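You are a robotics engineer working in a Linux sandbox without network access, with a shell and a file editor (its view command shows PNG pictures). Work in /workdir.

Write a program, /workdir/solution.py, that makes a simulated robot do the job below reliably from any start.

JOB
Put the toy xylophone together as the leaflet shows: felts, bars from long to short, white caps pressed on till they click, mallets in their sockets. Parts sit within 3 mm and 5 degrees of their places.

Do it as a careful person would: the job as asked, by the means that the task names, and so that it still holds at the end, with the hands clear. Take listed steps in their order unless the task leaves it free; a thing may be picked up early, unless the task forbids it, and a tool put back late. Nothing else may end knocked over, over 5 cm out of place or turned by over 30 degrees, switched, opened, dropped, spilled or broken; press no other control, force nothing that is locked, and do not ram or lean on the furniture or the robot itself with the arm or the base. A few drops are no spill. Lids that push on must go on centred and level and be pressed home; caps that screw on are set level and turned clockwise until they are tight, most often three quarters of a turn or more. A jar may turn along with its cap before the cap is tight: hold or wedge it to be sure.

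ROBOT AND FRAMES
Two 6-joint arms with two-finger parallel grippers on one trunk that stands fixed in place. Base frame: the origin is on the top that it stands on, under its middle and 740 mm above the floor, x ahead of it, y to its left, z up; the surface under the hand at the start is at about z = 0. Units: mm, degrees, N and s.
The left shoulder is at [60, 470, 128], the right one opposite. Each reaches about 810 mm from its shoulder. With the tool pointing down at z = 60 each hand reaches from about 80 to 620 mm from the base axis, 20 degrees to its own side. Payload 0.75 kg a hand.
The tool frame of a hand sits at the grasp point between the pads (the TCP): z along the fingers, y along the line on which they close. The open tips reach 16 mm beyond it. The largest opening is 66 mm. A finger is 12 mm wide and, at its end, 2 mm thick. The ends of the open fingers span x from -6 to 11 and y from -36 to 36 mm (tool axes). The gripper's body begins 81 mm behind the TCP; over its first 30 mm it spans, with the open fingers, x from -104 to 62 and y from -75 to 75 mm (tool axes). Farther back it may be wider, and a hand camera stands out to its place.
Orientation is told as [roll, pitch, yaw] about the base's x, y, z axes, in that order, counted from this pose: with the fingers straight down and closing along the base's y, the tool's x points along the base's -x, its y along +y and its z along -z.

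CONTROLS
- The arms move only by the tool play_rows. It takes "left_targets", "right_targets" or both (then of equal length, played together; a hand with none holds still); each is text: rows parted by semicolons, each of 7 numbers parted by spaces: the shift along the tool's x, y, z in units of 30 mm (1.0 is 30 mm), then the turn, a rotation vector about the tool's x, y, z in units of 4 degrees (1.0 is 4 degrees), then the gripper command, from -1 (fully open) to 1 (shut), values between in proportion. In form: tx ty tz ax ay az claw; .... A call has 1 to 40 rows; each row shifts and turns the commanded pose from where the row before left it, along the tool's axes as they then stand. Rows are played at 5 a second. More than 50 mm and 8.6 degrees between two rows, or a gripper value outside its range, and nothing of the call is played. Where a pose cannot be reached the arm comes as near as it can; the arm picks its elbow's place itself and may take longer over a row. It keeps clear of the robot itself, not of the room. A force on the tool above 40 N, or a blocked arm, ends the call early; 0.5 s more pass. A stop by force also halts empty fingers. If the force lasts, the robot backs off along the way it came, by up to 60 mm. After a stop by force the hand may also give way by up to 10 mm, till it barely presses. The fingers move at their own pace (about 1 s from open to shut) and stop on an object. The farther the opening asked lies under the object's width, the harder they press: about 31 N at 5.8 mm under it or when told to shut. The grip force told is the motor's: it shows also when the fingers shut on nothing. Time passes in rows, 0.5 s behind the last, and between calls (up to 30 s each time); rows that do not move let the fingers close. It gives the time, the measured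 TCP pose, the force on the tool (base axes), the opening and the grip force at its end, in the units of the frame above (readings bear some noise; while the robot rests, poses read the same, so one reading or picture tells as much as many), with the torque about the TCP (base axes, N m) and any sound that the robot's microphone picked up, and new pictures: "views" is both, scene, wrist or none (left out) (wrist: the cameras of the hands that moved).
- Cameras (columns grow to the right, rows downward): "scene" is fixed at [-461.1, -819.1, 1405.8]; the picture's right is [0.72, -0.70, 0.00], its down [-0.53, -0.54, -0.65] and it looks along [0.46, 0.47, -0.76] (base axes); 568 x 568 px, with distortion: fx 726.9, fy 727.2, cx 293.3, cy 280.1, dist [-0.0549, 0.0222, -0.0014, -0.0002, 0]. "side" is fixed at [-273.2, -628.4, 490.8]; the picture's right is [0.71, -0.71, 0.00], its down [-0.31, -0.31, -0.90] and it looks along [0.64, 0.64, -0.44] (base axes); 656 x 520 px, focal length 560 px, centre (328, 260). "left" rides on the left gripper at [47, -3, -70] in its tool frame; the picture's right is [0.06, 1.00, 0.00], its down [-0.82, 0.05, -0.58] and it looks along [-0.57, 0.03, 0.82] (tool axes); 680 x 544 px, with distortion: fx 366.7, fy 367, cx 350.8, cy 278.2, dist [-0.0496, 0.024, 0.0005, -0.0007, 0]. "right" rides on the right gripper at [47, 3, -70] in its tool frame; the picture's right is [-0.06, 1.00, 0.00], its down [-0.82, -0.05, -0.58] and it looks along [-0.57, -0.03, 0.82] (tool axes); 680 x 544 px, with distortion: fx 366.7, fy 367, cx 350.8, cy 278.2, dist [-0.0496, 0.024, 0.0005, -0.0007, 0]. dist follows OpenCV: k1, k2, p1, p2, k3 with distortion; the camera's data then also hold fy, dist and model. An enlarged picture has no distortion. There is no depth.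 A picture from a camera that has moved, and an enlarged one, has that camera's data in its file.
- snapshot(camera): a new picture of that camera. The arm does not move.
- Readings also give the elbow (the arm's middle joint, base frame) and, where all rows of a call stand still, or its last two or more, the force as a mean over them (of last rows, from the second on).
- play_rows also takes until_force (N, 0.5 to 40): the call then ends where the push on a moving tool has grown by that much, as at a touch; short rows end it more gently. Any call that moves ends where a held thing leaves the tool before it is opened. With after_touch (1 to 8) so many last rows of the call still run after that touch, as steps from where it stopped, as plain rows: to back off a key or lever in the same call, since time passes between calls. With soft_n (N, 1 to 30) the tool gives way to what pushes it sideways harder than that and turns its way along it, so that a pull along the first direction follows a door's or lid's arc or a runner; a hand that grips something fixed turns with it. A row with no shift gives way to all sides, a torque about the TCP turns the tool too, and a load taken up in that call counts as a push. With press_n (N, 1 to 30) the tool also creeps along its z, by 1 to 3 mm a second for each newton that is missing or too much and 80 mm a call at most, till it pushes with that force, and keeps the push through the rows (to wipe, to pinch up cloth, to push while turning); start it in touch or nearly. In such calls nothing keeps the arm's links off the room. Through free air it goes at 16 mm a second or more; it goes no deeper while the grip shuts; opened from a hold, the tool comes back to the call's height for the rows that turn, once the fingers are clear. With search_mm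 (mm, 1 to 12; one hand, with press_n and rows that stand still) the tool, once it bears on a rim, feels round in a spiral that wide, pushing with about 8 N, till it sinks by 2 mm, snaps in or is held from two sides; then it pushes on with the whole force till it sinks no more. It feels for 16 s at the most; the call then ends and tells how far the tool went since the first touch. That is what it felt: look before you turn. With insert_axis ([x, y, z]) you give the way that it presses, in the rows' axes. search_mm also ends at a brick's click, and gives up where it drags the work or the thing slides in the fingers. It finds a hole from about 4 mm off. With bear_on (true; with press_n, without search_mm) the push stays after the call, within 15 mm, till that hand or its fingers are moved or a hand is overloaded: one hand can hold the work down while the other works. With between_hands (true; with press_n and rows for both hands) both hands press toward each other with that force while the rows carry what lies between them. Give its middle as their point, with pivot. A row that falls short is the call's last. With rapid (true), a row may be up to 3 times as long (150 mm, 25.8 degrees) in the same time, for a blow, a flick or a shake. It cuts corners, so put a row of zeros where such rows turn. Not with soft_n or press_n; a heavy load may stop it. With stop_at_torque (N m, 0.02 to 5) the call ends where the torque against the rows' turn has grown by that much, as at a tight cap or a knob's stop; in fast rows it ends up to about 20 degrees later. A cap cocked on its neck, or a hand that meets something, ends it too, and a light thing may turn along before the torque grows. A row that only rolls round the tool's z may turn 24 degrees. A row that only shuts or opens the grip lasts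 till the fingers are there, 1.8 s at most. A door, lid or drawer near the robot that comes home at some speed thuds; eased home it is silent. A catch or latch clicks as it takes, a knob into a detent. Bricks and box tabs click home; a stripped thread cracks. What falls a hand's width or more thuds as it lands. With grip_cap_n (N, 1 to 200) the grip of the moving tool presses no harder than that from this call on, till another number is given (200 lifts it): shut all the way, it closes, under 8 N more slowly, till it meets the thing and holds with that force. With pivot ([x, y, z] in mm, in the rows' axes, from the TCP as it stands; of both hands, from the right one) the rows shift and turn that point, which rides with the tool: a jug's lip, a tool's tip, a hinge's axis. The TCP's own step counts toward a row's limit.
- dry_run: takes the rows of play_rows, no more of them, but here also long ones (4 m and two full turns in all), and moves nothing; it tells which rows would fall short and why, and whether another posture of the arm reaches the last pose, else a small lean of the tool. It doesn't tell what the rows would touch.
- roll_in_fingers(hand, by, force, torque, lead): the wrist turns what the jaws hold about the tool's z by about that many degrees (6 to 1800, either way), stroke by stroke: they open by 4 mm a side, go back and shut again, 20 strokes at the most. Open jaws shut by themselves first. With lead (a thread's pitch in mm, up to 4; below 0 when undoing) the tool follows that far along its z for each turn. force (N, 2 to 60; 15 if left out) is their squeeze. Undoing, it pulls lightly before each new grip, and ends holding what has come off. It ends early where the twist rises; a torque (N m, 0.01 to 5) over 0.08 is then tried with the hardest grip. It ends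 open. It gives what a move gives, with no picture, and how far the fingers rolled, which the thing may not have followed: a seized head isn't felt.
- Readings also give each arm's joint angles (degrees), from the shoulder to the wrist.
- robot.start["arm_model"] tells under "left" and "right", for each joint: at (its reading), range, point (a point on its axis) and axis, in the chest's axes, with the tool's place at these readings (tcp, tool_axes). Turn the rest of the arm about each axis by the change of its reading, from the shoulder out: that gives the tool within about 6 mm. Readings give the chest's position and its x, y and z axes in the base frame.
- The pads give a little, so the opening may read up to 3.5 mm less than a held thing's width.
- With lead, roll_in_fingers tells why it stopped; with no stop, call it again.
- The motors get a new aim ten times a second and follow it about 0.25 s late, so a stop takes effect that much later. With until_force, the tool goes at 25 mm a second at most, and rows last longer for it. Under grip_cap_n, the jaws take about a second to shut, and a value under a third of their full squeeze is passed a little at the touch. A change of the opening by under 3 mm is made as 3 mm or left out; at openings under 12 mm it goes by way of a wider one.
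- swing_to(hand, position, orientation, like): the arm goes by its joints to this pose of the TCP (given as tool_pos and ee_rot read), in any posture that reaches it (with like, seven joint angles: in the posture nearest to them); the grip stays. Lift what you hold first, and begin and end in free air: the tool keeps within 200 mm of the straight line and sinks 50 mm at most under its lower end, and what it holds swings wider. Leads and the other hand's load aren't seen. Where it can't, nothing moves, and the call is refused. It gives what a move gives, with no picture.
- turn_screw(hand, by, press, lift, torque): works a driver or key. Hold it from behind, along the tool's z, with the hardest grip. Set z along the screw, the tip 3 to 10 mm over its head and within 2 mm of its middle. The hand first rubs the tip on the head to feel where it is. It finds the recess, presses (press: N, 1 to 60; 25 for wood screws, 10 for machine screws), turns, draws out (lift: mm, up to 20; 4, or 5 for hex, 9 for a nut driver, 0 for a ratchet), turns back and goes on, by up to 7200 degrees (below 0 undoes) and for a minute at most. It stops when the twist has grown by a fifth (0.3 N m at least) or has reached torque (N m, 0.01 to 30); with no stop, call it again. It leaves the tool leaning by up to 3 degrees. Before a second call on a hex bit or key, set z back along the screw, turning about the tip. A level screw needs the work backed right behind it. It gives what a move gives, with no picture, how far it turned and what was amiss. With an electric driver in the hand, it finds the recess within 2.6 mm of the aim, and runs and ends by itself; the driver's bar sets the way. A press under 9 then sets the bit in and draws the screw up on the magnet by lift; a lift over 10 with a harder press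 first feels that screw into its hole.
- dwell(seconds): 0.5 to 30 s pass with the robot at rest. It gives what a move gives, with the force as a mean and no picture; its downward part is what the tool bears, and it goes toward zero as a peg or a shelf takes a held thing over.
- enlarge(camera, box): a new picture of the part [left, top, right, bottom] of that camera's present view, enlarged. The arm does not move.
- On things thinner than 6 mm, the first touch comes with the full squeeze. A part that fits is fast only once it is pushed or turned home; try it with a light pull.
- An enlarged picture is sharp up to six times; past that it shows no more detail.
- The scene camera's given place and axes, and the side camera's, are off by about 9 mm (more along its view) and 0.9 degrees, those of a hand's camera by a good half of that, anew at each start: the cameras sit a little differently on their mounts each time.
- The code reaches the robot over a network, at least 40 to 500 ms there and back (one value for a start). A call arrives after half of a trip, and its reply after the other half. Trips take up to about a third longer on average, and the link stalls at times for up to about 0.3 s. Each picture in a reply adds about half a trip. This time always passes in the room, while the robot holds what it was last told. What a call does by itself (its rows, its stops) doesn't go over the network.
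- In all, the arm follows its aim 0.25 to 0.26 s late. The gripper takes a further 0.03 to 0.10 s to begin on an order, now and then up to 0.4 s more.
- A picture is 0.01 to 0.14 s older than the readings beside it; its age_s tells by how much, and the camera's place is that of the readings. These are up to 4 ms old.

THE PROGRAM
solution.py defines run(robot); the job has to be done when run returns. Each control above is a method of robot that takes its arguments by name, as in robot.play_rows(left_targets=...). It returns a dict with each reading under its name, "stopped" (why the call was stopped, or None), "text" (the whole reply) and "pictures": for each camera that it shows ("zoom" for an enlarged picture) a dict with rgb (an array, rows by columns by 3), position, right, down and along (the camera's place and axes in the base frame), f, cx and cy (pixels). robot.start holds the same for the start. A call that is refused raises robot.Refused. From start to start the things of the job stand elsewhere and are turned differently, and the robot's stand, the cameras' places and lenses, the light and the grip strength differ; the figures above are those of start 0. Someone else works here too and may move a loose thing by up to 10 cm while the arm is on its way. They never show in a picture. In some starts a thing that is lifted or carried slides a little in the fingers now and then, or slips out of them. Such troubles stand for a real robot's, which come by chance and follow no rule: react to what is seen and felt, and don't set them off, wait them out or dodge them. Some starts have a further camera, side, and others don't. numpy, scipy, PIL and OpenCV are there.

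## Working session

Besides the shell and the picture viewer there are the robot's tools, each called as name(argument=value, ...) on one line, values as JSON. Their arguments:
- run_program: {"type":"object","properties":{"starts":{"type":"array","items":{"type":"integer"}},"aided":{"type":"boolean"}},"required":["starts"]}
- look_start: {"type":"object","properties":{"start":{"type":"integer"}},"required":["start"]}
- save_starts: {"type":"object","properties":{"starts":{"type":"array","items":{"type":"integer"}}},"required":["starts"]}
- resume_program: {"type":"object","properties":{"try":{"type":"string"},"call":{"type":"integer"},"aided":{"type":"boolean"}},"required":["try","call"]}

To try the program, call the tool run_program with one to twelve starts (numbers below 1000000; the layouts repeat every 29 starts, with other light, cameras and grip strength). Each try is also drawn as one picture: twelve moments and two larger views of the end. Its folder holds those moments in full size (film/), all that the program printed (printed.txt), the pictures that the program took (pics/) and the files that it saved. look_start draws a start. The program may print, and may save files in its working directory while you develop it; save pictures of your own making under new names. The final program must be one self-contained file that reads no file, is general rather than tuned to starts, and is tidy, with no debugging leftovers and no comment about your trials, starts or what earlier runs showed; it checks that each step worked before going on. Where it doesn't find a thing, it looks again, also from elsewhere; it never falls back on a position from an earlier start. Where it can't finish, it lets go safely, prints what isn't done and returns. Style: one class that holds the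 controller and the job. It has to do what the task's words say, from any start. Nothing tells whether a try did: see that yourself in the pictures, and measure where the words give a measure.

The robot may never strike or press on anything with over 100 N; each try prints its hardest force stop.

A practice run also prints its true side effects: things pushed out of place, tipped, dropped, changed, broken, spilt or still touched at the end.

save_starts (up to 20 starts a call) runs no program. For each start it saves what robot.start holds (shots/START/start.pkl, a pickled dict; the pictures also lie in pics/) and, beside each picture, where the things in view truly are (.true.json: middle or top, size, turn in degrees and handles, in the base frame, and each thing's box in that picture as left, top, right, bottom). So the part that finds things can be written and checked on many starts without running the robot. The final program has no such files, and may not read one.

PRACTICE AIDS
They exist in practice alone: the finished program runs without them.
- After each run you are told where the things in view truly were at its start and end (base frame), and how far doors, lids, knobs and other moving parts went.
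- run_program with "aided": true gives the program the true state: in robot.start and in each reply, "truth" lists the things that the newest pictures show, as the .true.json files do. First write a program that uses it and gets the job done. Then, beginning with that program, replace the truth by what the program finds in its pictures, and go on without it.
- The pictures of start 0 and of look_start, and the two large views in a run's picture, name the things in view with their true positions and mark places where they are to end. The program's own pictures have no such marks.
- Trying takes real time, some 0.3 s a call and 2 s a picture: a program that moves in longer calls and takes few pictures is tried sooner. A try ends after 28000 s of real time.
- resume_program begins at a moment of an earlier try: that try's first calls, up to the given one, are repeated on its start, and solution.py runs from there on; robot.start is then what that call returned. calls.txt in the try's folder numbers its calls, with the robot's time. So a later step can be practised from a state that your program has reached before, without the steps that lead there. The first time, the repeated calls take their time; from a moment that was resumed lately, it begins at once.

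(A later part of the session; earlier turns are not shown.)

View /workdir/v/end.png

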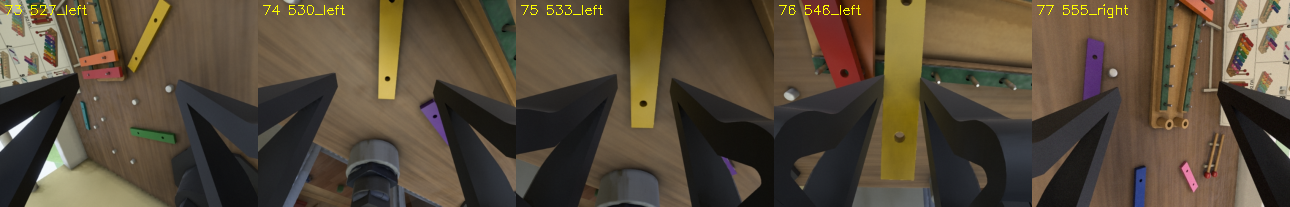

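```bash
cd /workdir && cmp solution.py solution_050.py && wc -l src/*.py solution.py && cat src/g_steps.py
```

```text
   166 src/a_geometry.py
   125 src/b_parts.py
   134 src/c_arm.py
   308 src/d_vision.py
   108 src/dev.py
   383 src/e_job.py
   148 src/f_plan.py
   374 src/g_steps.py
     4 src/h_run.py
  1642 solution.py
  3392 total

    # ------------------------------------------------------------ measuring at close range

    def see_loose(self, hand, part):
        """Looks at a loose part again; tells how far it lies from where it was thought to be."""
        before, lying = part.at, part.kind == "cap" or part.at[2, 3] < part.height + 3
        turns, shifts = ((0.4, 0.4, 3), (6, 6, 1.0)) if lying else ((2, 2, 3), (6, 6, 3))
        view = self.look(hand)
        found = self.spot(view, part, doubt(before, flat(*before[:3, 3]), turns, shifts))
        if not found:
            part.lost = True
            part.missed.append(before)
            raise RuntimeError("it is not where it was")
        if part.kind == "cap" and hole_shows([(view, found)], 1) > 0.1:
            part.at = found.at @ pose(rot(y=np.pi))
            return np.inf
        part.at = found.at
        return norm(put(before, part.balls[:, :3]) - put(part.at, part.balls[:, :3])).max()

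    def see_frame(self, view, held=()):
        """The frame's pose as this view has it, which takes up the arm's remaining error."""
        at, others = self.frame.at, self.solids(self.frame) + list(held)
        spread = doubt(at, view.eye, 0.25, 2) + doubt(at, at, (0, 0, 0.4), (1.5, 1.5, 0))
        found = fit(view, self.built(0.5).shape, at, spread, others)
        if found.share < LOCKED:
            wider = fit(view, self.built(0.5).shape, at, 4 * spread, others, WIDE)
            found = wider if wider.share > found.share + 0.03 else found
        if found.share < LOCKED - 0.18 or found.count < 40:
            return None
        spread = found.spread + doubt(found.at, found.at, 0.15, 0.7)
        found = fit(view, self.built(0).shape, found.at, spread, others, WIDE[3:])
        self.frame.at = flat(*found.at[:2, 3], 0, heading(found.at))
        return found.at

    def see_held(self, view):
        """Measures how the part sits in the fingers; gives its solids."""
        held, tool = self.held, self.tool(view.hand)
        at, tips, others = tool @ held.at, tool @ pose(place=TIP), self.solids()
        found = fit(view, held.part.shape, at, doubt(at, tips, (0.7, 1.5, 0.7), (1.5, 1.2, 1.0)), others)
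        for swung in (0, -10, 10, -22, 22) if found.share < LOCKED + 0.1 else (0,):
            guess = tips @ pose(rot(y=swung * DEG)) @ inv(tips) @ at
            slid = fit(view, held.part.shape, guess, doubt(guess, tips, (1.5, 6, 1.5), (6, 1.2, 4)), others, WIDE)
            found = slid if slid.share > found.share + 0.03 else found
        if found.share < LOCKED - 0.1:
            raise RuntimeError("it cannot be made out in the fingers")
        held.at = inv(tool) @ found.at
        return [placed(found.at, faces) for faces in held.part.shape.solids]

    def holding(self, hand, part):
        return abs(self.opening(hand) - part.width + 1.2) < 3

    def seated(self, part, at):
        """Whether a part that is seen at this pose is on its pins or in its socket."""
        seat, axis = self.seat(part), 2 if part.kind == "cap" else 0
        lean = norm(np.cross(at[:3, axis], seat[:3, axis])) / DEG
        return norm(put(at, part.lead) - put(seat, part.lead)) < 3.5 and lean < (9 if part.kind == "cap" else 5)

    def check(self, hand, part):
        """Looks whether the part that was just let go sits in its place."""
        view = self.look(hand)
        seen = self.see_frame(view)
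        self.frame.lost = seen is None
        if seen is not None:
            guess = seen @ inv(self.frame.at) @ part.at
            found = fit(view, part.shape, guess, doubt(guess, guess, 1.5, 2), self.solids(part))
            part.at = self.frame.at @ inv(seen) @ found.at
            if found.share > LOCKED - 0.05 and self.seated(part, part.at):
                return
        part.lost = True
        raise RuntimeError("it is not seen in its place")

    def see_head(self, view, part, seen):
        """How far the head of a seated mallet is from its place, in the axes of the frame as it is seen."""
        upright = seen @ part.seat
        spread = doubt(upright, flat(*put(upright, HEAD)), 0.3, (2, 2, 0.3))
        found = max((fit(view, part.head, shifted(upright, *aside), spread) for aside in circle(4, 0, count=5)),
                    key=lambda item: item.share)
        off = put(inv(seen) @ found.at, HEAD) - put(part.seat, HEAD)
        if found.share < LOCKED or norm(off) > 10:
            part.lost = True
            raise RuntimeError("its head is not seen over the socket")
        return off

    # ------------------------------------------------------------ handling

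    def fetch(self, part):
        """Grips a part and lifts it; gives the plan for carrying it."""
        for _ in range(6):
            way = self.way = self.plan(part)
            hand, grip = way.hand, inv(part.at) @ way.tool
            self.engage(hand)
            self.travel(hand, way.tool @ flat(z=-LOOK_BACK))
            if self.see_loose(hand, part) > 14:
                continue
            self.grip(hand, part.width + GAPE)
            self.move(hand, shifted(part.at @ grip, z=HOVER))
            if self.see_loose(hand, part) < 7:
                break
            self.rise(hand, 60)
        else:
            raise RuntimeError("it does not stay in one place")
        if self.glide(hand, part.at @ grip, TIP) > 3:
            raise RuntimeError("the fingers do not get down to it")
        self.grip(hand, 0)
        if not self.holding(hand, part):
            raise RuntimeError("the fingers did not close on it")
        off = (inv(self.tool(hand)) @ part.at - inv(grip))[:3, 3]
        self.held, part.lost = Item(hand=hand, part=part, at=shifted(inv(way.grip), off[0], 0, off[2])), True
        self.rise(hand, 70)
        return way

    def release(self, at):
        """Lets go of the held part, which rests at this pose, and draws the hand back."""
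        hand, part = self.held.hand, self.held.part
        self.held, part.at, part.lost = None, at, False
        self.grip(hand, part.width + 9)
        if part.kind == "mallet" and at[2, 0] > 0.7:
            start = self.tool(hand)
            for back in (25, 60):
                self.move(hand, start @ flat(z=-back))
        else:
            self.rise(hand, 20)
            self.rise(hand, 55)
        self.grip(hand, 66)

    def put_down(self, stops):
        """Lays the held part on the table, at the first of these stops that the hand can reach."""
        hand, part = self.held.hand, self.held.part
        solids = self.room + self.solids()
        tools = (self.access(hand, part, stop, inv(self.held.at), solids, False)[1] for stop in stops)
        tool = next((tool for tool in tools if tool is not None), None)
        if tool is None:
            raise RuntimeError("there is no room to put it down")
        at = tool @ self.held.at
        self.engage(hand)
        self.travel(hand, shifted(tool, z=HOVER + 10))
        with suppress(RuntimeError):
            self.see_held(self.look(hand))
        self.glide(hand, shifted(at @ inv(self.held.at), z=-4), self.held.at[:3, 3], 9, 2.5)
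        self.release(at)

    def set_in(self):
        """Lowers the held part onto its pins or into its socket and lets go of it."""
        hand, part = self.held.hand, self.held.part
        seat, misses, above = None, 0, part.entry + HOVER
        for _ in range(12):
            if seat is None:
                solids = self.room + self.solids()
                _, tool = self.access(hand, part, self.seat(part), inv(self.held.at), solids, False)
                if tool is None:
                    raise RuntimeError("it cannot be brought to its place in this grip")
                seat = inv(self.frame.at) @ tool @ self.held.at
                self.engage(hand)
                self.travel(hand, shifted(tool, z=above))
            view = self.look(hand)
            seen = self.see_frame(view, self.see_held(view))
            if seen is None:
                self.frame.lost, seat = True, None
                self.rise(hand, 60)
                self.search(self.frame)
                continue
            goal = seen @ seat @ inv(self.held.at)
            off = norm(untwist(inv(self.tool(hand)) @ shifted(goal, z=above)) * np.repeat((200, 1), 3))
            if off > 40:
                seat = None
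            elif off > 16:
                self.move(hand, shifted(goal, z=above))
            else:
                aside = (0, 0, 1.3, -1.3, 2.6, -2.6)[misses] * unit(goal[:2, 0] + goal[:2, 2] * np.sign(goal[2, 0]))
                if self.lower_in(hand, part, shifted(goal, *aside)):
                    return self.release(self.frame.at @ seat)
                misses += 1
                self.move(hand, shifted(self.tool(hand), z=12))
                self.move(hand, shifted(goal, z=above))
                if misses > 5:
                    break
        raise RuntimeError("it does not go on")

    def lower_in(self, hand, part, goal):
        """Tells whether the part went on.

        A cap is also pressed till it clicks. A mallet is brought down once more without a push,
        since a hand that opens under load would tip it.
        """
        lead, self.clicked = put(self.held.at, part.lead), False
        height = self.glide(hand, goal, lead, part.entry)
        entered = height < (part.entry - 3.5 if part.kind == "cap" else 7.5)
        if entered and part.kind == "cap" and not self.clicked:
            self.glide(hand, shifted(goal, z=-4.5), lead, 12, 22)
        if entered and part.kind == "mallet":
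            self.move(hand, shifted(goal, z=height + 14))
            self.glide(hand, shifted(goal, z=height + 1), lead)
        return entered or self.clicked

    def poise(self, part, aims, yaws, width):
        """Holds the handier hand over its aim on a seated part, turned from it by one of the yaws (degrees).

        Gives the view from there, the frame as it is seen, and the tool's pose with its tips at the aim.
        """
        solids = self.room + self.solids(part)
        tips = Item(turns=[flat(yaw=yaw * DEG) for yaw in yaws], width=width, entry=9)
        ways = [(*self.access(hand, tips, aims[hand], grasp(0, abs(lean) / 12, lean), solids, False), hand)
                for hand, lean in product(HANDS, (0, 15, -15, 30, -30))]
        _, tool, hand = min(ways, key=lambda way: way[0])
        if tool is None:
            raise RuntimeError("neither hand gets over it")
        grip = inv(self.frame.at) @ tool
        self.engage(hand)
        self.travel(hand, shifted(tool, z=HOVER + 10))
        view = self.look(hand)
        seen = self.see_frame(view)
        if seen is None:
            self.frame.lost = True
            raise RuntimeError("the frame is not where it was")
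        return view, seen, seen @ grip

    def push_home(self, part):
        """Presses a cap that sits on its pin with the tips of the shut fingers, till it clicks.

        The push has to be central. The tips creep away from the shoulder under load, so their long
        side is laid that way, and where the cap stays silent they try again a little to the side.
        """
        top = put(self.seat(part), (0, 0, 7))
        aims = {hand: flat(*top, np.arctan2(*(top - shoulder(hand))[1::-1])) for hand in HANDS}
        view, _, tool = self.poise(part, aims, (0, 160, -160), part.width)
        hand = view.hand
        self.grip(hand, 0)
        for aside in ((-1.5, 0), (-3.5, 0), (-2, 1.5), (-2, -1.5), (1, 0)):
            if not self.clicked:
                self.glide(hand, shifted(tool, *aims[hand][:2, :2] @ aside, -4), TIP, 14, 30)
                self.rise(hand, 22)
        self.rise(hand, 40)
        self.grip(hand, 66)
        if not self.clicked:
            part.stuck = True
            raise RuntimeError("it does not click")

    def topple(self, part):
        """Pushes over a bar that stands on its edge, with the shut fingers."""
        solids, ways = self.room + self.solids(part), []
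        for hand, yaw, side, lean in product(HANDS, (0, np.pi), (-1, 1), (0, 25)):
            at = flat(*part.at[:3, 3], heading(part.at) + yaw)
            tools = [at @ flat(y=side * y) @ grasp(0, 5, lean) for y in (-16, -8, 0, 8)]
            fallen = at @ flat(y=side * 17, z=-7)
            room = gaps(put(fallen, part.balls[:, :3]), solids[1:]).min()
            cost = self.strain(hand, tools + [shifted(tools[0], z=70)], 0, solids) + max(0, 16 - room)
            ways.append(Item(cost=cost, hand=hand, tools=tools, fallen=fallen))
        way = min(ways, key=lambda one: one.cost)
        if way.cost == np.inf:
            part.lost = True
            raise RuntimeError("it stands on its edge, out of reach")
        self.engage(way.hand)
        self.travel(way.hand, shifted(way.tools[0], z=70))
        self.grip(way.hand, 0)
        part.at, part.lost = way.fallen, True
        self.glide(way.hand, way.tools[0], TIP)
        for tool in way.tools[1:]:
            self.move(way.hand, tool)
        self.rise(way.hand, 70)
        self.grip(way.hand, 66)

    # ------------------------------------------------------------ the steps

    def advance(self, part):
        """Brings a part one carry nearer to its place; tells whether it is home."""
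        if part.kind == "bar" and tipped(part, part.at):
            self.topple(part)
            return False
        if not self.seated(part, part.at) or part.stuck:
            part.stuck = self.clicked = False
            way = self.fetch(part)
            if way.stop is not None:
                self.put_down([way.stop])
                return False
            self.set_in()
            self.check(way.hand, part)
        if part.kind == "cap" and not self.clicked:
            self.push_home(part)
        part.done, self.clicked = True, False
        return True

    def straighten(self, part):
        """Looks down on a mallet; tells whether it stands upright in its socket.

        Where it rests against the socket's rim, the fingers close loosely round its head and tip it back.
        """
        if not self.advance(part):
            return False
        part.done, off = False, np.zeros(3)
        for _ in range(8):
            aim = flat(*put(self.seat(part), HEAD) - (0, 0, 4), heading(self.frame.at))
            yaws = [yaw for yaw in range(75, 286, 15) if abs(off @ rot(z=yaw * DEG)[:, 0]) < 2.5]
            view, seen, tool = self.poise(part, dict.fromkeys(HANDS, aim), yaws, 38)
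            hand, off = view.hand, self.see_head(view, part, seen)
            if norm(off) < 3.3:
                part.done = True
                return True
            if abs(unit(off) @ (inv(seen) @ tool)[:3, 1]) > 0.8:
                self.grip(hand, 46)
                if self.glide(hand, tool, TIP, 16, 3) < 3:
                    self.grip(hand, 24)
                    self.grip(hand, 46)
                self.rise(hand, 40)
                self.grip(hand, 66)
        raise RuntimeError("it keeps leaning")

    def make_room(self, part):
        """Moves a part away from the frame if it lies too close; tells whether it now lies well."""
        if not self.crowded(part, part.at):
            return True
        self.fetch(part)
        self.put_down(self.stops(part, self.room + self.solids(), 600))
        return False

    def recover(self):
        """After a mishap: lays down what is still held, and brings the hand up, open."""
        hand, held = self.held.hand if self.held else self.working, self.held
        tips = put(self.tool(hand), TIP)
        if held and self.holding(hand, held.part):
            self.rise(hand, np.clip(220 - tips[2], 0, 70))
            held.part.at = self.tool(hand) @ held.at
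            return self.put_down(self.stops(held.part, self.room + self.solids(), 600))
        if held:
            self.held, held.part.at = None, flat(*tips[:2], held.part.height)
        self.grip(hand, np.clip(self.opening(hand) + 10, 30, 66))
        self.rise(hand, np.clip(150 - tips[2], 0, 70))
        self.grip(hand, 66)

    def persist(self, step, part):
        """Repeats a step on a part, recovering from mishaps, till it is done; tells whether it is."""
        troubles = 0
        for _ in range(24):
            try:
                self.way = None
                if troubles:
                    self.recover()
                for sought in (self.frame, part):
                    if sought.lost:
                        self.search(sought)
                if step(part):
                    return True
                troubles = 0
            except RuntimeError as trouble:
                print(f"{part.name}: {trouble}")
                part.failed += [self.way] * bool(self.way)
                troubles += 1
                if troubles > 7:
                    break
        return False

    def withdraw(self):
        """Ends with both hands empty and clear of the work."""
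        for _ in range(3):
            try:
                if not all(part.done for part in self.parts):
                    self.recover()
                return self.park()
            except RuntimeError as trouble:
                print(f"on withdrawing: {trouble}")

    def work(self):
        try:
            self.survey()
            steps = [(self.make_room, part) for part in self.parts if not part.lost and self.crowded(part, part.at)]
            steps += [(self.advance, part) for part in self.parts]
            steps += [(self.straighten, part) for part in self.parts[::-1] if part.kind == "mallet"]
            for step, part in steps:
                if not self.persist(step, part) and step == self.advance:
                    break
        except (RuntimeError, ValueError) as trouble:
            print(f"Cannot go on: {trouble}")
        self.withdraw()
        left = [part.name for part in self.parts if not part.done]
        print("Not done: " + ", ".join(left) if left else "The xylophone is put together.")
```

```bash
cd /workdir && cat src/e_job.py src/h_run.py
```

```text
# ---------------------------------------------------------------- the job

LOCKED = 0.6            # the share of an outline that must match in a picture
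LOOK_BACK = 95.0        # how far before a grip the hand first looks at a part
HOVER = 30.0            # how far above a grip or the pins it takes its last look
GAPE = 12.0             # how much wider than a part the fingers open
AREA = ((-80, -540), (780, 780))        # the corners of what is charted


class Assembler:
    """Drives both arms and builds the xylophone. A step that goes wrong raises RuntimeError."""

    def __init__(self, robot):
        self.robot, self.reading = robot, robot.start
        self.errors = {hand: np.zeros(12) for hand in HANDS}    # offsets of the joints, then of the camera
        self.usual_tone, self.chance = {}, np.random.default_rng(1)
        self.frame, self.leaflet = frame(), leaflet()
        self.parts = ([felt(i) for i in range(2)] + [bar(i) for i in range(8)]
                      + [cap(i) for i in range(8)] + [mallet(i) for i in range(2)])
        self.screens = own_body()               # solids that hide parts of the table
        self.walls, self.decoys = [], []        # the table's ends; places of what only looks like a cap
        self.room = bounds() + own_body()       # all solids that stand still
        self.open_table = None                  # for each cell of the chart, the free room around it
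        self.working, self.way, self.held, self.clicked = HANDS[0], None, None, False

    # ------------------------------------------------------------ readings and motion

    def act(self, control, **arguments):
        try:
            self.reading = getattr(self.robot, control)(**arguments)
        except self.robot.Refused as refusal:
            raise RuntimeError(f"refused: {refusal}") from None
        self.clicked |= any(sound in str(self.reading.get("heard")) for sound in ("snap", "click"))
        if self.reading["stopped"]:
            raise RuntimeError(f"stopped: {self.reading['stopped']}")

    def joints(self, hand):
        turn = Rotation.from_euler("xyz", self.reading[hand + "_ee_rot"], degrees=True).as_matrix()
        q = backward(hand, pose(turn @ DOWN, self.reading[hand + "_tool_pos"]))
        return np.delete(self.reading[hand + "_joint angles"], 2) * mirror(hand) * DEG if q is None else q

    def tool(self, hand):
        """Where the tool truly is."""
        return forward(hand, self.joints(hand) + self.errors[hand][:6])

    def opening(self, hand):
        return self.reading[hand + "_grip_width"]

    def posture(self, hand, tool):
        q = backward(hand, tool)
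        if q is None:
            raise RuntimeError("out of reach")
        return q

    def swing(self, hand, q):
        """Commands the joints, as they read, to q."""
        q = np.clip(q, LOWEST, HIGHEST)
        tool = forward(hand, q)
        angles = Rotation.from_matrix(tool[:3, :3] @ DOWN).as_euler("xyz", degrees=True)
        self.act("swing_to", hand=hand, position=tool[:3, 3].tolist(), orientation=angles.tolist(),
                 like=np.insert(q * mirror(hand) / DEG, 2, 0).tolist())

    def reach(self, hand, q):
        """Brings the joints truly to q, allowing for their offsets and friction."""
        q = q - self.errors[hand][:6]
        self.swing(hand, q + trailing(hand, q, q - self.joints(hand)))

    def move(self, hand, tool):
        self.reach(hand, self.posture(hand, tool))

    def travel(self, hand, tool):
        """Goes to a pose of the tool by a way that is free."""
        here = self.joints(hand) + self.errors[hand][:6]
        for goal in self.route(hand, here, self.posture(hand, tool)):
            pieces = int(abs((goal - here) / (30, 30, 30, 50, 40, 100)).max() / DEG) + 1
            for q in np.linspace(here, goal, pieces + 1)[1:]:
                self.reach(hand, q)
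            here = goal

    def rise(self, hand, height):
        """Goes straight up from where the tool is, as far as it can."""
        start = self.tool(hand)
        for step in np.linspace(0, height, int(height / 45) + 2)[1:]:
            q = backward(hand, shifted(start, z=step))
            if leeway(q) > 2:
                self.reach(hand, q)

    def glide(self, hand, goal, lead, entry=0.0, give=4.5):
        """Lowers the tool in short steps, keeping its lead point on the line down to the goal.

        Below the height entry it stops at a click, or where it trails the command by give more
        than in free air; it then takes the push off. Gives the height at which it ended.
        """
        q = self.posture(hand, goal)
        lag = trailing(hand, q, q - self.posture(hand, shifted(goal, z=8))) - self.errors[hand][:6]
        target = put(goal, lead)
        level = height = put(self.tool(hand), lead)[2] - target[2]
        bias, easy, turn, slack = np.zeros(2), np.zeros(2), np.eye(3), 0.0

        def command(aside, up):
            aim = pose(turn @ goal[:3, :3], target + (*aside, up)) @ inv(pose(place=lead))
            self.swing(hand, self.posture(hand, aim) + lag)
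            return self.tool(hand)

        while height > 0.4:
            level -= min(max(height, 1), np.clip(min(abs(height - entry), height + 3) / 2.5, 2, 6))
            tool = command(bias, level)
            miss = put(tool, lead) - target
            height = miss[2]
            held_up, free = height - level - slack, height > entry + 1.5
            if held_up > (12 if free else give) or self.clicked or norm(self.reading[hand + "_force"]) > 33:
                command(easy, height - slack)
                break
            if free and (held_up < 2.5 or height > entry + 12):
                slack = height - level
                turn = rot(*0.5 * Rotation.from_matrix(goal[:3, :3] @ tool[:3, :3].T).as_rotvec()) @ turn
            bias = bias - (0.5 if height > entry - 2 else 0.3) * miss[:2]
            easy = bias if held_up < 2 else easy
        return height

    def grip(self, hand, opening):
        self.act("play_rows", **{hand + "_targets": ";".join([f"0 0 0 0 0 0 {1 - opening / 33:.3f}"] * 3)})

    def park(self):
        self.travel(self.working, pose(DOWN, (280, 440 * SIDE[self.working], 300)))

    def engage(self, hand):
        """Gives the work to one hand; the other one waits at its side of the table."""
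        if self.working != hand:
            self.park()
        self.working = hand

    # ------------------------------------------------------------ seeing

    def look(self, hand):
        picture = self.robot.snapshot(camera=hand)["pictures"][hand]
        rgb, q = np.asarray(picture["rgb"]), self.joints(hand)
        axes = Rotation.from_matrix(np.array([picture["right"], picture["down"], picture["along"]]).T)
        lab = cv2.cvtColor(np.float32(rgb) / 255, cv2.COLOR_RGB2Lab)
        view = Item(hand=hand, q=q, opening=self.opening(hand),
                    mount=inv(forward(hand, q)) @ pose(axes.as_matrix(), picture["position"]),
                    focal=np.array([picture["f"], picture.get("fy", picture["f"])]),
                    centre=np.array([picture["cx"], picture["cy"]]) - 0.5, dist=picture.get("dist", [0] * 5),
                    soft=cv2.GaussianBlur(rgb, (0, 0), 0.8), lab=np.int16(cv2.GaussianBlur(lab, (0, 0), 0.7) * 64))
        return self.settle(view)

    def settle(self, view):
        """Brings a view up to date with what is known of its camera."""
        errors = self.errors[view.hand]
        view.eye, view.free = true_eye(view, errors), free_pixels(view, view.mount @ twist(errors[6:]))
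        if view.hand in self.usual_tone:
            view.table = table_tone(view, self.usual_tone[view.hand])
        return view

    def pan(self, hand, place):
        """Pictures all round from one place above the table; they also tell the table's tone."""
        views = []
        for yaw in range(-100, 201, 50):
            self.travel(hand, pose(rot(z=-SIDE[hand] * yaw * DEG) @ DOWN, place))
            views.append(self.look(hand))
        self.usual_tone[hand] = np.median([tones(view.soft[:150:3, ::3].reshape(-1, 3)) for view in views], (0, 1))
        return [self.settle(view) for view in views]

    def tour(self, hand, at, length, distance, count):
        """Pictures of one place from several sides; viewpoints that the arm does not get to are left out."""
        views = []
        for tool in self.viewpoints(hand, at, length, distance, count):
            try:
                self.engage(hand)
                self.travel(hand, tool)
                views.append(self.look(hand))
            except RuntimeError as trouble:
                print(f"on the way to a viewpoint: {trouble}")
        return views

    def survey(self):
        """Looks over the whole table, calibrates the arms and finds everything."""
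        views = []
        for x, y, z in ((290, 300, 330), (360, 250, 300)):
            for hand in HANDS:
                self.travel(hand, pose(DOWN, (x, y * SIDE[hand], z)))
            for hand in HANDS:
                views += self.pan(hand, (x, y * SIDE[hand], z))
            sights = self.first_sights(views)
            if sights:
                break
        else:
            raise RuntimeError("the frame is not in sight")
        self.map_room(views)
        self.working, close = HANDS[1], []
        for hand in HANDS:
            unmatched = self.tour(hand, self.frame.at, 110, 160, 7)
            close += unmatched
            for _ in range(2):
                tried = [(view, self.spot(view, self.frame, doubt(self.frame.at, view.eye, 1.0, (6, 6, 9))))
                         for view in unmatched]
                sights += [(view, found) for view, found in tried if found]
                unmatched = [view for view, found in tried if not found]
                self.calibrate(sights, views + close)
            views += self.tour(hand, flat(600, 390 * SIDE[hand]), 30, 230, 3)
        self.frame.lost = False
        self.find_parts(views + close, self.map_room(views))

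    def first_sights(self, views):
        """Finds the frame in the pictures of the uncalibrated cameras, and calibrates on them."""
        for rough in matches(chart(views, *AREA), self.frame, 3, 0.1):
            middle, sights = rough.at[:2, 3], []
            for view in views:
                if in_sight(view, put(inv(view.eye) @ flat(*middle), circle(80, 10))).mean() > 0.35:
                    for match in matches(chart([view], middle - 260, middle + 260), self.frame, 1, 0.1):
                        found = pinned(view, self.frame, match.at, doubt(match.at, match.at, 3, 12))
                        sights += [(view, found)] * int(found.share > LOCKED + 0.03)
            if sights:
                self.calibrate(sights, views)
                return sights
        return []

    def calibrate(self, sights, views):
        """Fits both arms to the sights of the frame, leaving out those that disagree."""
        while True:
            last = sights[-1][1].at
            self.errors, self.frame.at, misfits = calibrated(sights, flat(*last[:2, 3], 0, heading(last)))
            if misfits.max() < 8 or len(sights) < 3:
                break
            del sights[misfits.argmax()]
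        for view in views:
            self.settle(view)

    def map_room(self, views):
        """Finds the leaflet and the ends of the table; gives the chart of what lies between."""
        plan, sheet, found = chart(views, *AREA), self.leaflet, []
        for match in matches(plan, sheet, 3):
            guess = match.at if match.at[:2, 1] @ match.at[:2, 3] > 0 else match.at @ flat(yaw=np.pi)
            for view in best_views(views, sheet, guess, []):
                seen = fit(view, sheet.shape, guess, doubt(guess, guess, (0.7, 0.7, 4), (20, 12, 3)), [], WIDE)
                found.append((seen.share ** 2 * seen.count * match.score, seen.at))
        self.screens = own_body()
        if found:
            sheet.at = max(found, key=lambda item: item[0])[1]
            stand = np.r_[corners((-216, 216), (-9, 190), (0,)), corners((-216, 216), (143, 160), (264,))]
            self.screens.append(solid(put(sheet.at, stand)))
        plan = chart(views, *AREA, self.screens)
        table = cv2.morphologyEx(np.uint8(plan.bare), cv2.MORPH_OPEN, np.ones((15, 15)))
        ahead, left = (plan.low[axis] + CELL * np.flatnonzero(table.sum(axis) * CELL > 200).max() for axis in (0, 1))
        self.walls = list(np.array([[[-1, 0, 0, ahead]], [[0, -1, 0, left - 10]], [[0, 0.7, 0.7, 0.7 * 500]]]))
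        self.room = bounds() + self.screens + self.walls
        return plan

    def find_parts(self, views, plan):
        """Gives each part its pose; like parts go to the seats that lie in the same order."""
        for part in self.parts:
            for match in matches(plan, part, 1, 0.05) if part.kind == "bar" else ():
                part.at, part.lost = match.at, bool(match.score < 0.35)
        for kind, axis in (("felt", 0), ("mallet", 0), ("cap", 1)):
            alike = [part for part in self.parts if part.kind == kind]
            found = matches(plan, alike[0], len(alike), 0.3)
            if kind == "cap":
                found = true_caps(views, alike[0], matches(plan, alike[0], 20), self.screens + self.solids())
            for part, match in zip(sorted(alike, key=lambda part: self.seat(part)[axis, 3]),
                                   sorted(found[:len(alike)], key=lambda match: match.at[axis, 3])):
                part.at, part.lost = match.at, kind == "cap" and bool(match.score < 0.45)
            if not any(part.lost for part in alike):
                self.decoys += [match.at for match in found[len(alike):]]
        table = cv2.medianBlur(np.uint8(plan.bare), 7)

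        def paint(part, at, border, bare):
            _, low, high, wide = part.patches[0]
            patch = put(at, corners((low - border, high + border), (-wide - border, wide + border), (0,)))[:, :2]
            cv2.fillConvexPoly(table, cv2.convexHull(np.int32((patch - plan.low) / CELL)), bare)

        for part in self.parts:
            if not part.lost and part.kind in ("bar", "cap"):
                paint(part, part.at, 16, 1)
        for part in self.parts:
            if part.kind == "bar":
                paint(part, self.seat(part), 12, 0)
        self.open_table = cv2.distanceTransform(table, cv2.DIST_L2, 3) * CELL

    def seat(self, part):
        return self.frame.at @ part.seat

    def built(self, weight):
        """The frame with all that sits on it; the weight is that of these parts' edges."""
        seated = [part for part in self.parts if part.done]
        shape = joined(self.frame.shape, *(moved(part.seat, part.shape, weight) for part in seated))
        bars = [(part.patches[0][0], part.seat[0, 3] - 12, part.seat[0, 3] + 12, part.patches[0][2])
                for part in seated if part.kind == "bar"]
        whole = thing("frame", "frame", shape, 0.0, bars[::3] or self.frame.patches)
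        whole.at, whole.level = self.frame.at, 45.0 if bars else 9.0
        return whole

    def solids(self, *without):
        """The solids of the frame with what sits on it, and of the loose parts."""
        things = [part for part in self.parts if not part.lost and not part.done]
        return [placed(item.at, faces) for item in things + [self.built(0)]
                if item.at is not None and item.name not in [other.name for other in without]
                for faces in item.shape.solids]

    def spot(self, view, part, spread):
        """The part in this picture, at its known pose or else close by; None if it is not there."""
        others, middle = self.solids(part), part.at[:2, 3]

        def guesses():
            yield from ((part.at, spread, rounds) for rounds in (NEAR, WIDE))
            if not tipped(part, part.at):
                yield from ((part.at @ flat(y=aside), spread, NEAR) for aside in (-8, 8))
                for match in matches(chart([view], middle - 300, middle + 300, self.screens), part, 6):
                    if norm(match.at[:2, 3] - middle) < 130 and self.unclaimed(part, match.at):
                        yield match.at, doubt(match.at, match.at, (1, 1, 4), (8, 8, 3)), WIDE

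        for guess, doubts, rounds in guesses():
            found = pinned(view, part, guess, doubts, others, rounds)
            if found.share > LOCKED - 0.08 * tipped(part, guess) and found.count > 25:
                if part is self.frame or tipped(part, guess) or coloured(view, part, found.at) > 0.3:
                    return found
        return None

    def possible(self, part, at):
        """Whether a part can lie at this pose: on the table, inside nothing, and not in mid-air."""
        points = put(at, part.balls[:, :3])
        within = (at[:2, 3] > AREA[0]).all() and gaps(at[None, :3, 3], self.walls).min() > -50
        return (within and points[:, 2].min() > 0 and gaps(points, self.screens).min() > -3
                and -3 < gaps(points, self.room[:1] + self.solids(part)).min() < 18)

    def unclaimed(self, part, at):
        """Whether nothing like the part is known to be at this pose, nor has it twice been missed there."""
        places = [self.seat(other) if other.done else other.at for other in self.parts
                  if other is not part and other.patches == part.patches and (other.done or not other.lost)]
        places += self.decoys * (part.kind == "cap")
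        return (all(norm(put(place, part.balls[:, :3])[:, :2] - at[:2, 3]).min() > 12 for place in places)
                and sum(norm(place[:2, 3] - at[:2, 3]) < 14 for place in part.missed) < 2)

    def free_hands(self, y):
        """The hands that hold nothing, the one on this side of the table first."""
        hands = [hand for hand in HANDS if not self.held or self.held.hand != hand]
        return sorted(hands, key=lambda hand: -SIDE[hand] * y)

    def search(self, part):
        """Looks for a lost part from all sides around its last place, then ever farther from there."""
        last = (self.frame.at if part.at is None else part.at)[:2, 3]
        regions = sorted(corners((130, 380, 620), (-380, -130, 130, 420)), key=lambda xy: norm(xy - last))
        for index, middle in enumerate([last] + regions):
            for hand in self.free_hands(middle[1]):
                views = self.tour(hand, flat(*middle), 30, 230, 3 if index else 4)
                if views and self.pick_out(part, views, middle) and part.kind == "cap":
                    self.confirm(part)
                if not part.lost:
                    return
                if views and index:
                    break
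        raise RuntimeError(f"the {part.name} is nowhere to be seen")

    def confirm(self, part):
        """Looks closely at a cap that was picked out from afar: whether it is one, and which way up."""
        for hand in self.free_hands(part.at[1, 3]):
            views = self.tour(hand, flat(*part.at[:3, 3] - (0, 0, 32)), 0, 150, 5)
            if views:
                part.lost = not self.pick_out(part, views, part.at[:2, 3], 40)
                return

    def pick_out(self, part, views, middle, reach=300):
        """Finds a part in these views, however it has come to lie; tells whether it did."""
        sought, small = self.built(0.5) if part is self.frame else part, part.kind == "cap"
        others, best = self.screens + self.solids(part), (0.0, None)
        places = [[part.at if part is self.frame else self.seat(part)]]
        for level in (sought.level,) if part is self.frame else (9.0, 47.0):
            plan = chart(views, middle - reach, middle + reach, others if small else self.screens, level)
            found = [match for match in matches(plan, sought, 20 if small else 3) if self.unclaimed(part, match.at)]
            if small:
                found = true_caps(views, part, [match for match in found if self.possible(part, match.at)], others)
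            places += [postures(sought, match.at) for match in found[:3]]
        for guesses in places:
            near = best_views(views, sought, guesses[0], others, 5 if small else 3)
            for guess in guesses:
                score, at = agreed(near, sought, guess, others)
                if at is not None and part is not self.frame:
                    score *= 10 if self.seated(part, at) else self.possible(part, at)
                best = max(best, (score, at), key=lambda one: one[0])
        if best[1] is not None:
            part.at, part.lost = best[1], False
        return best[1] is not None


def run(robot):
    Assembler(robot).work()
```

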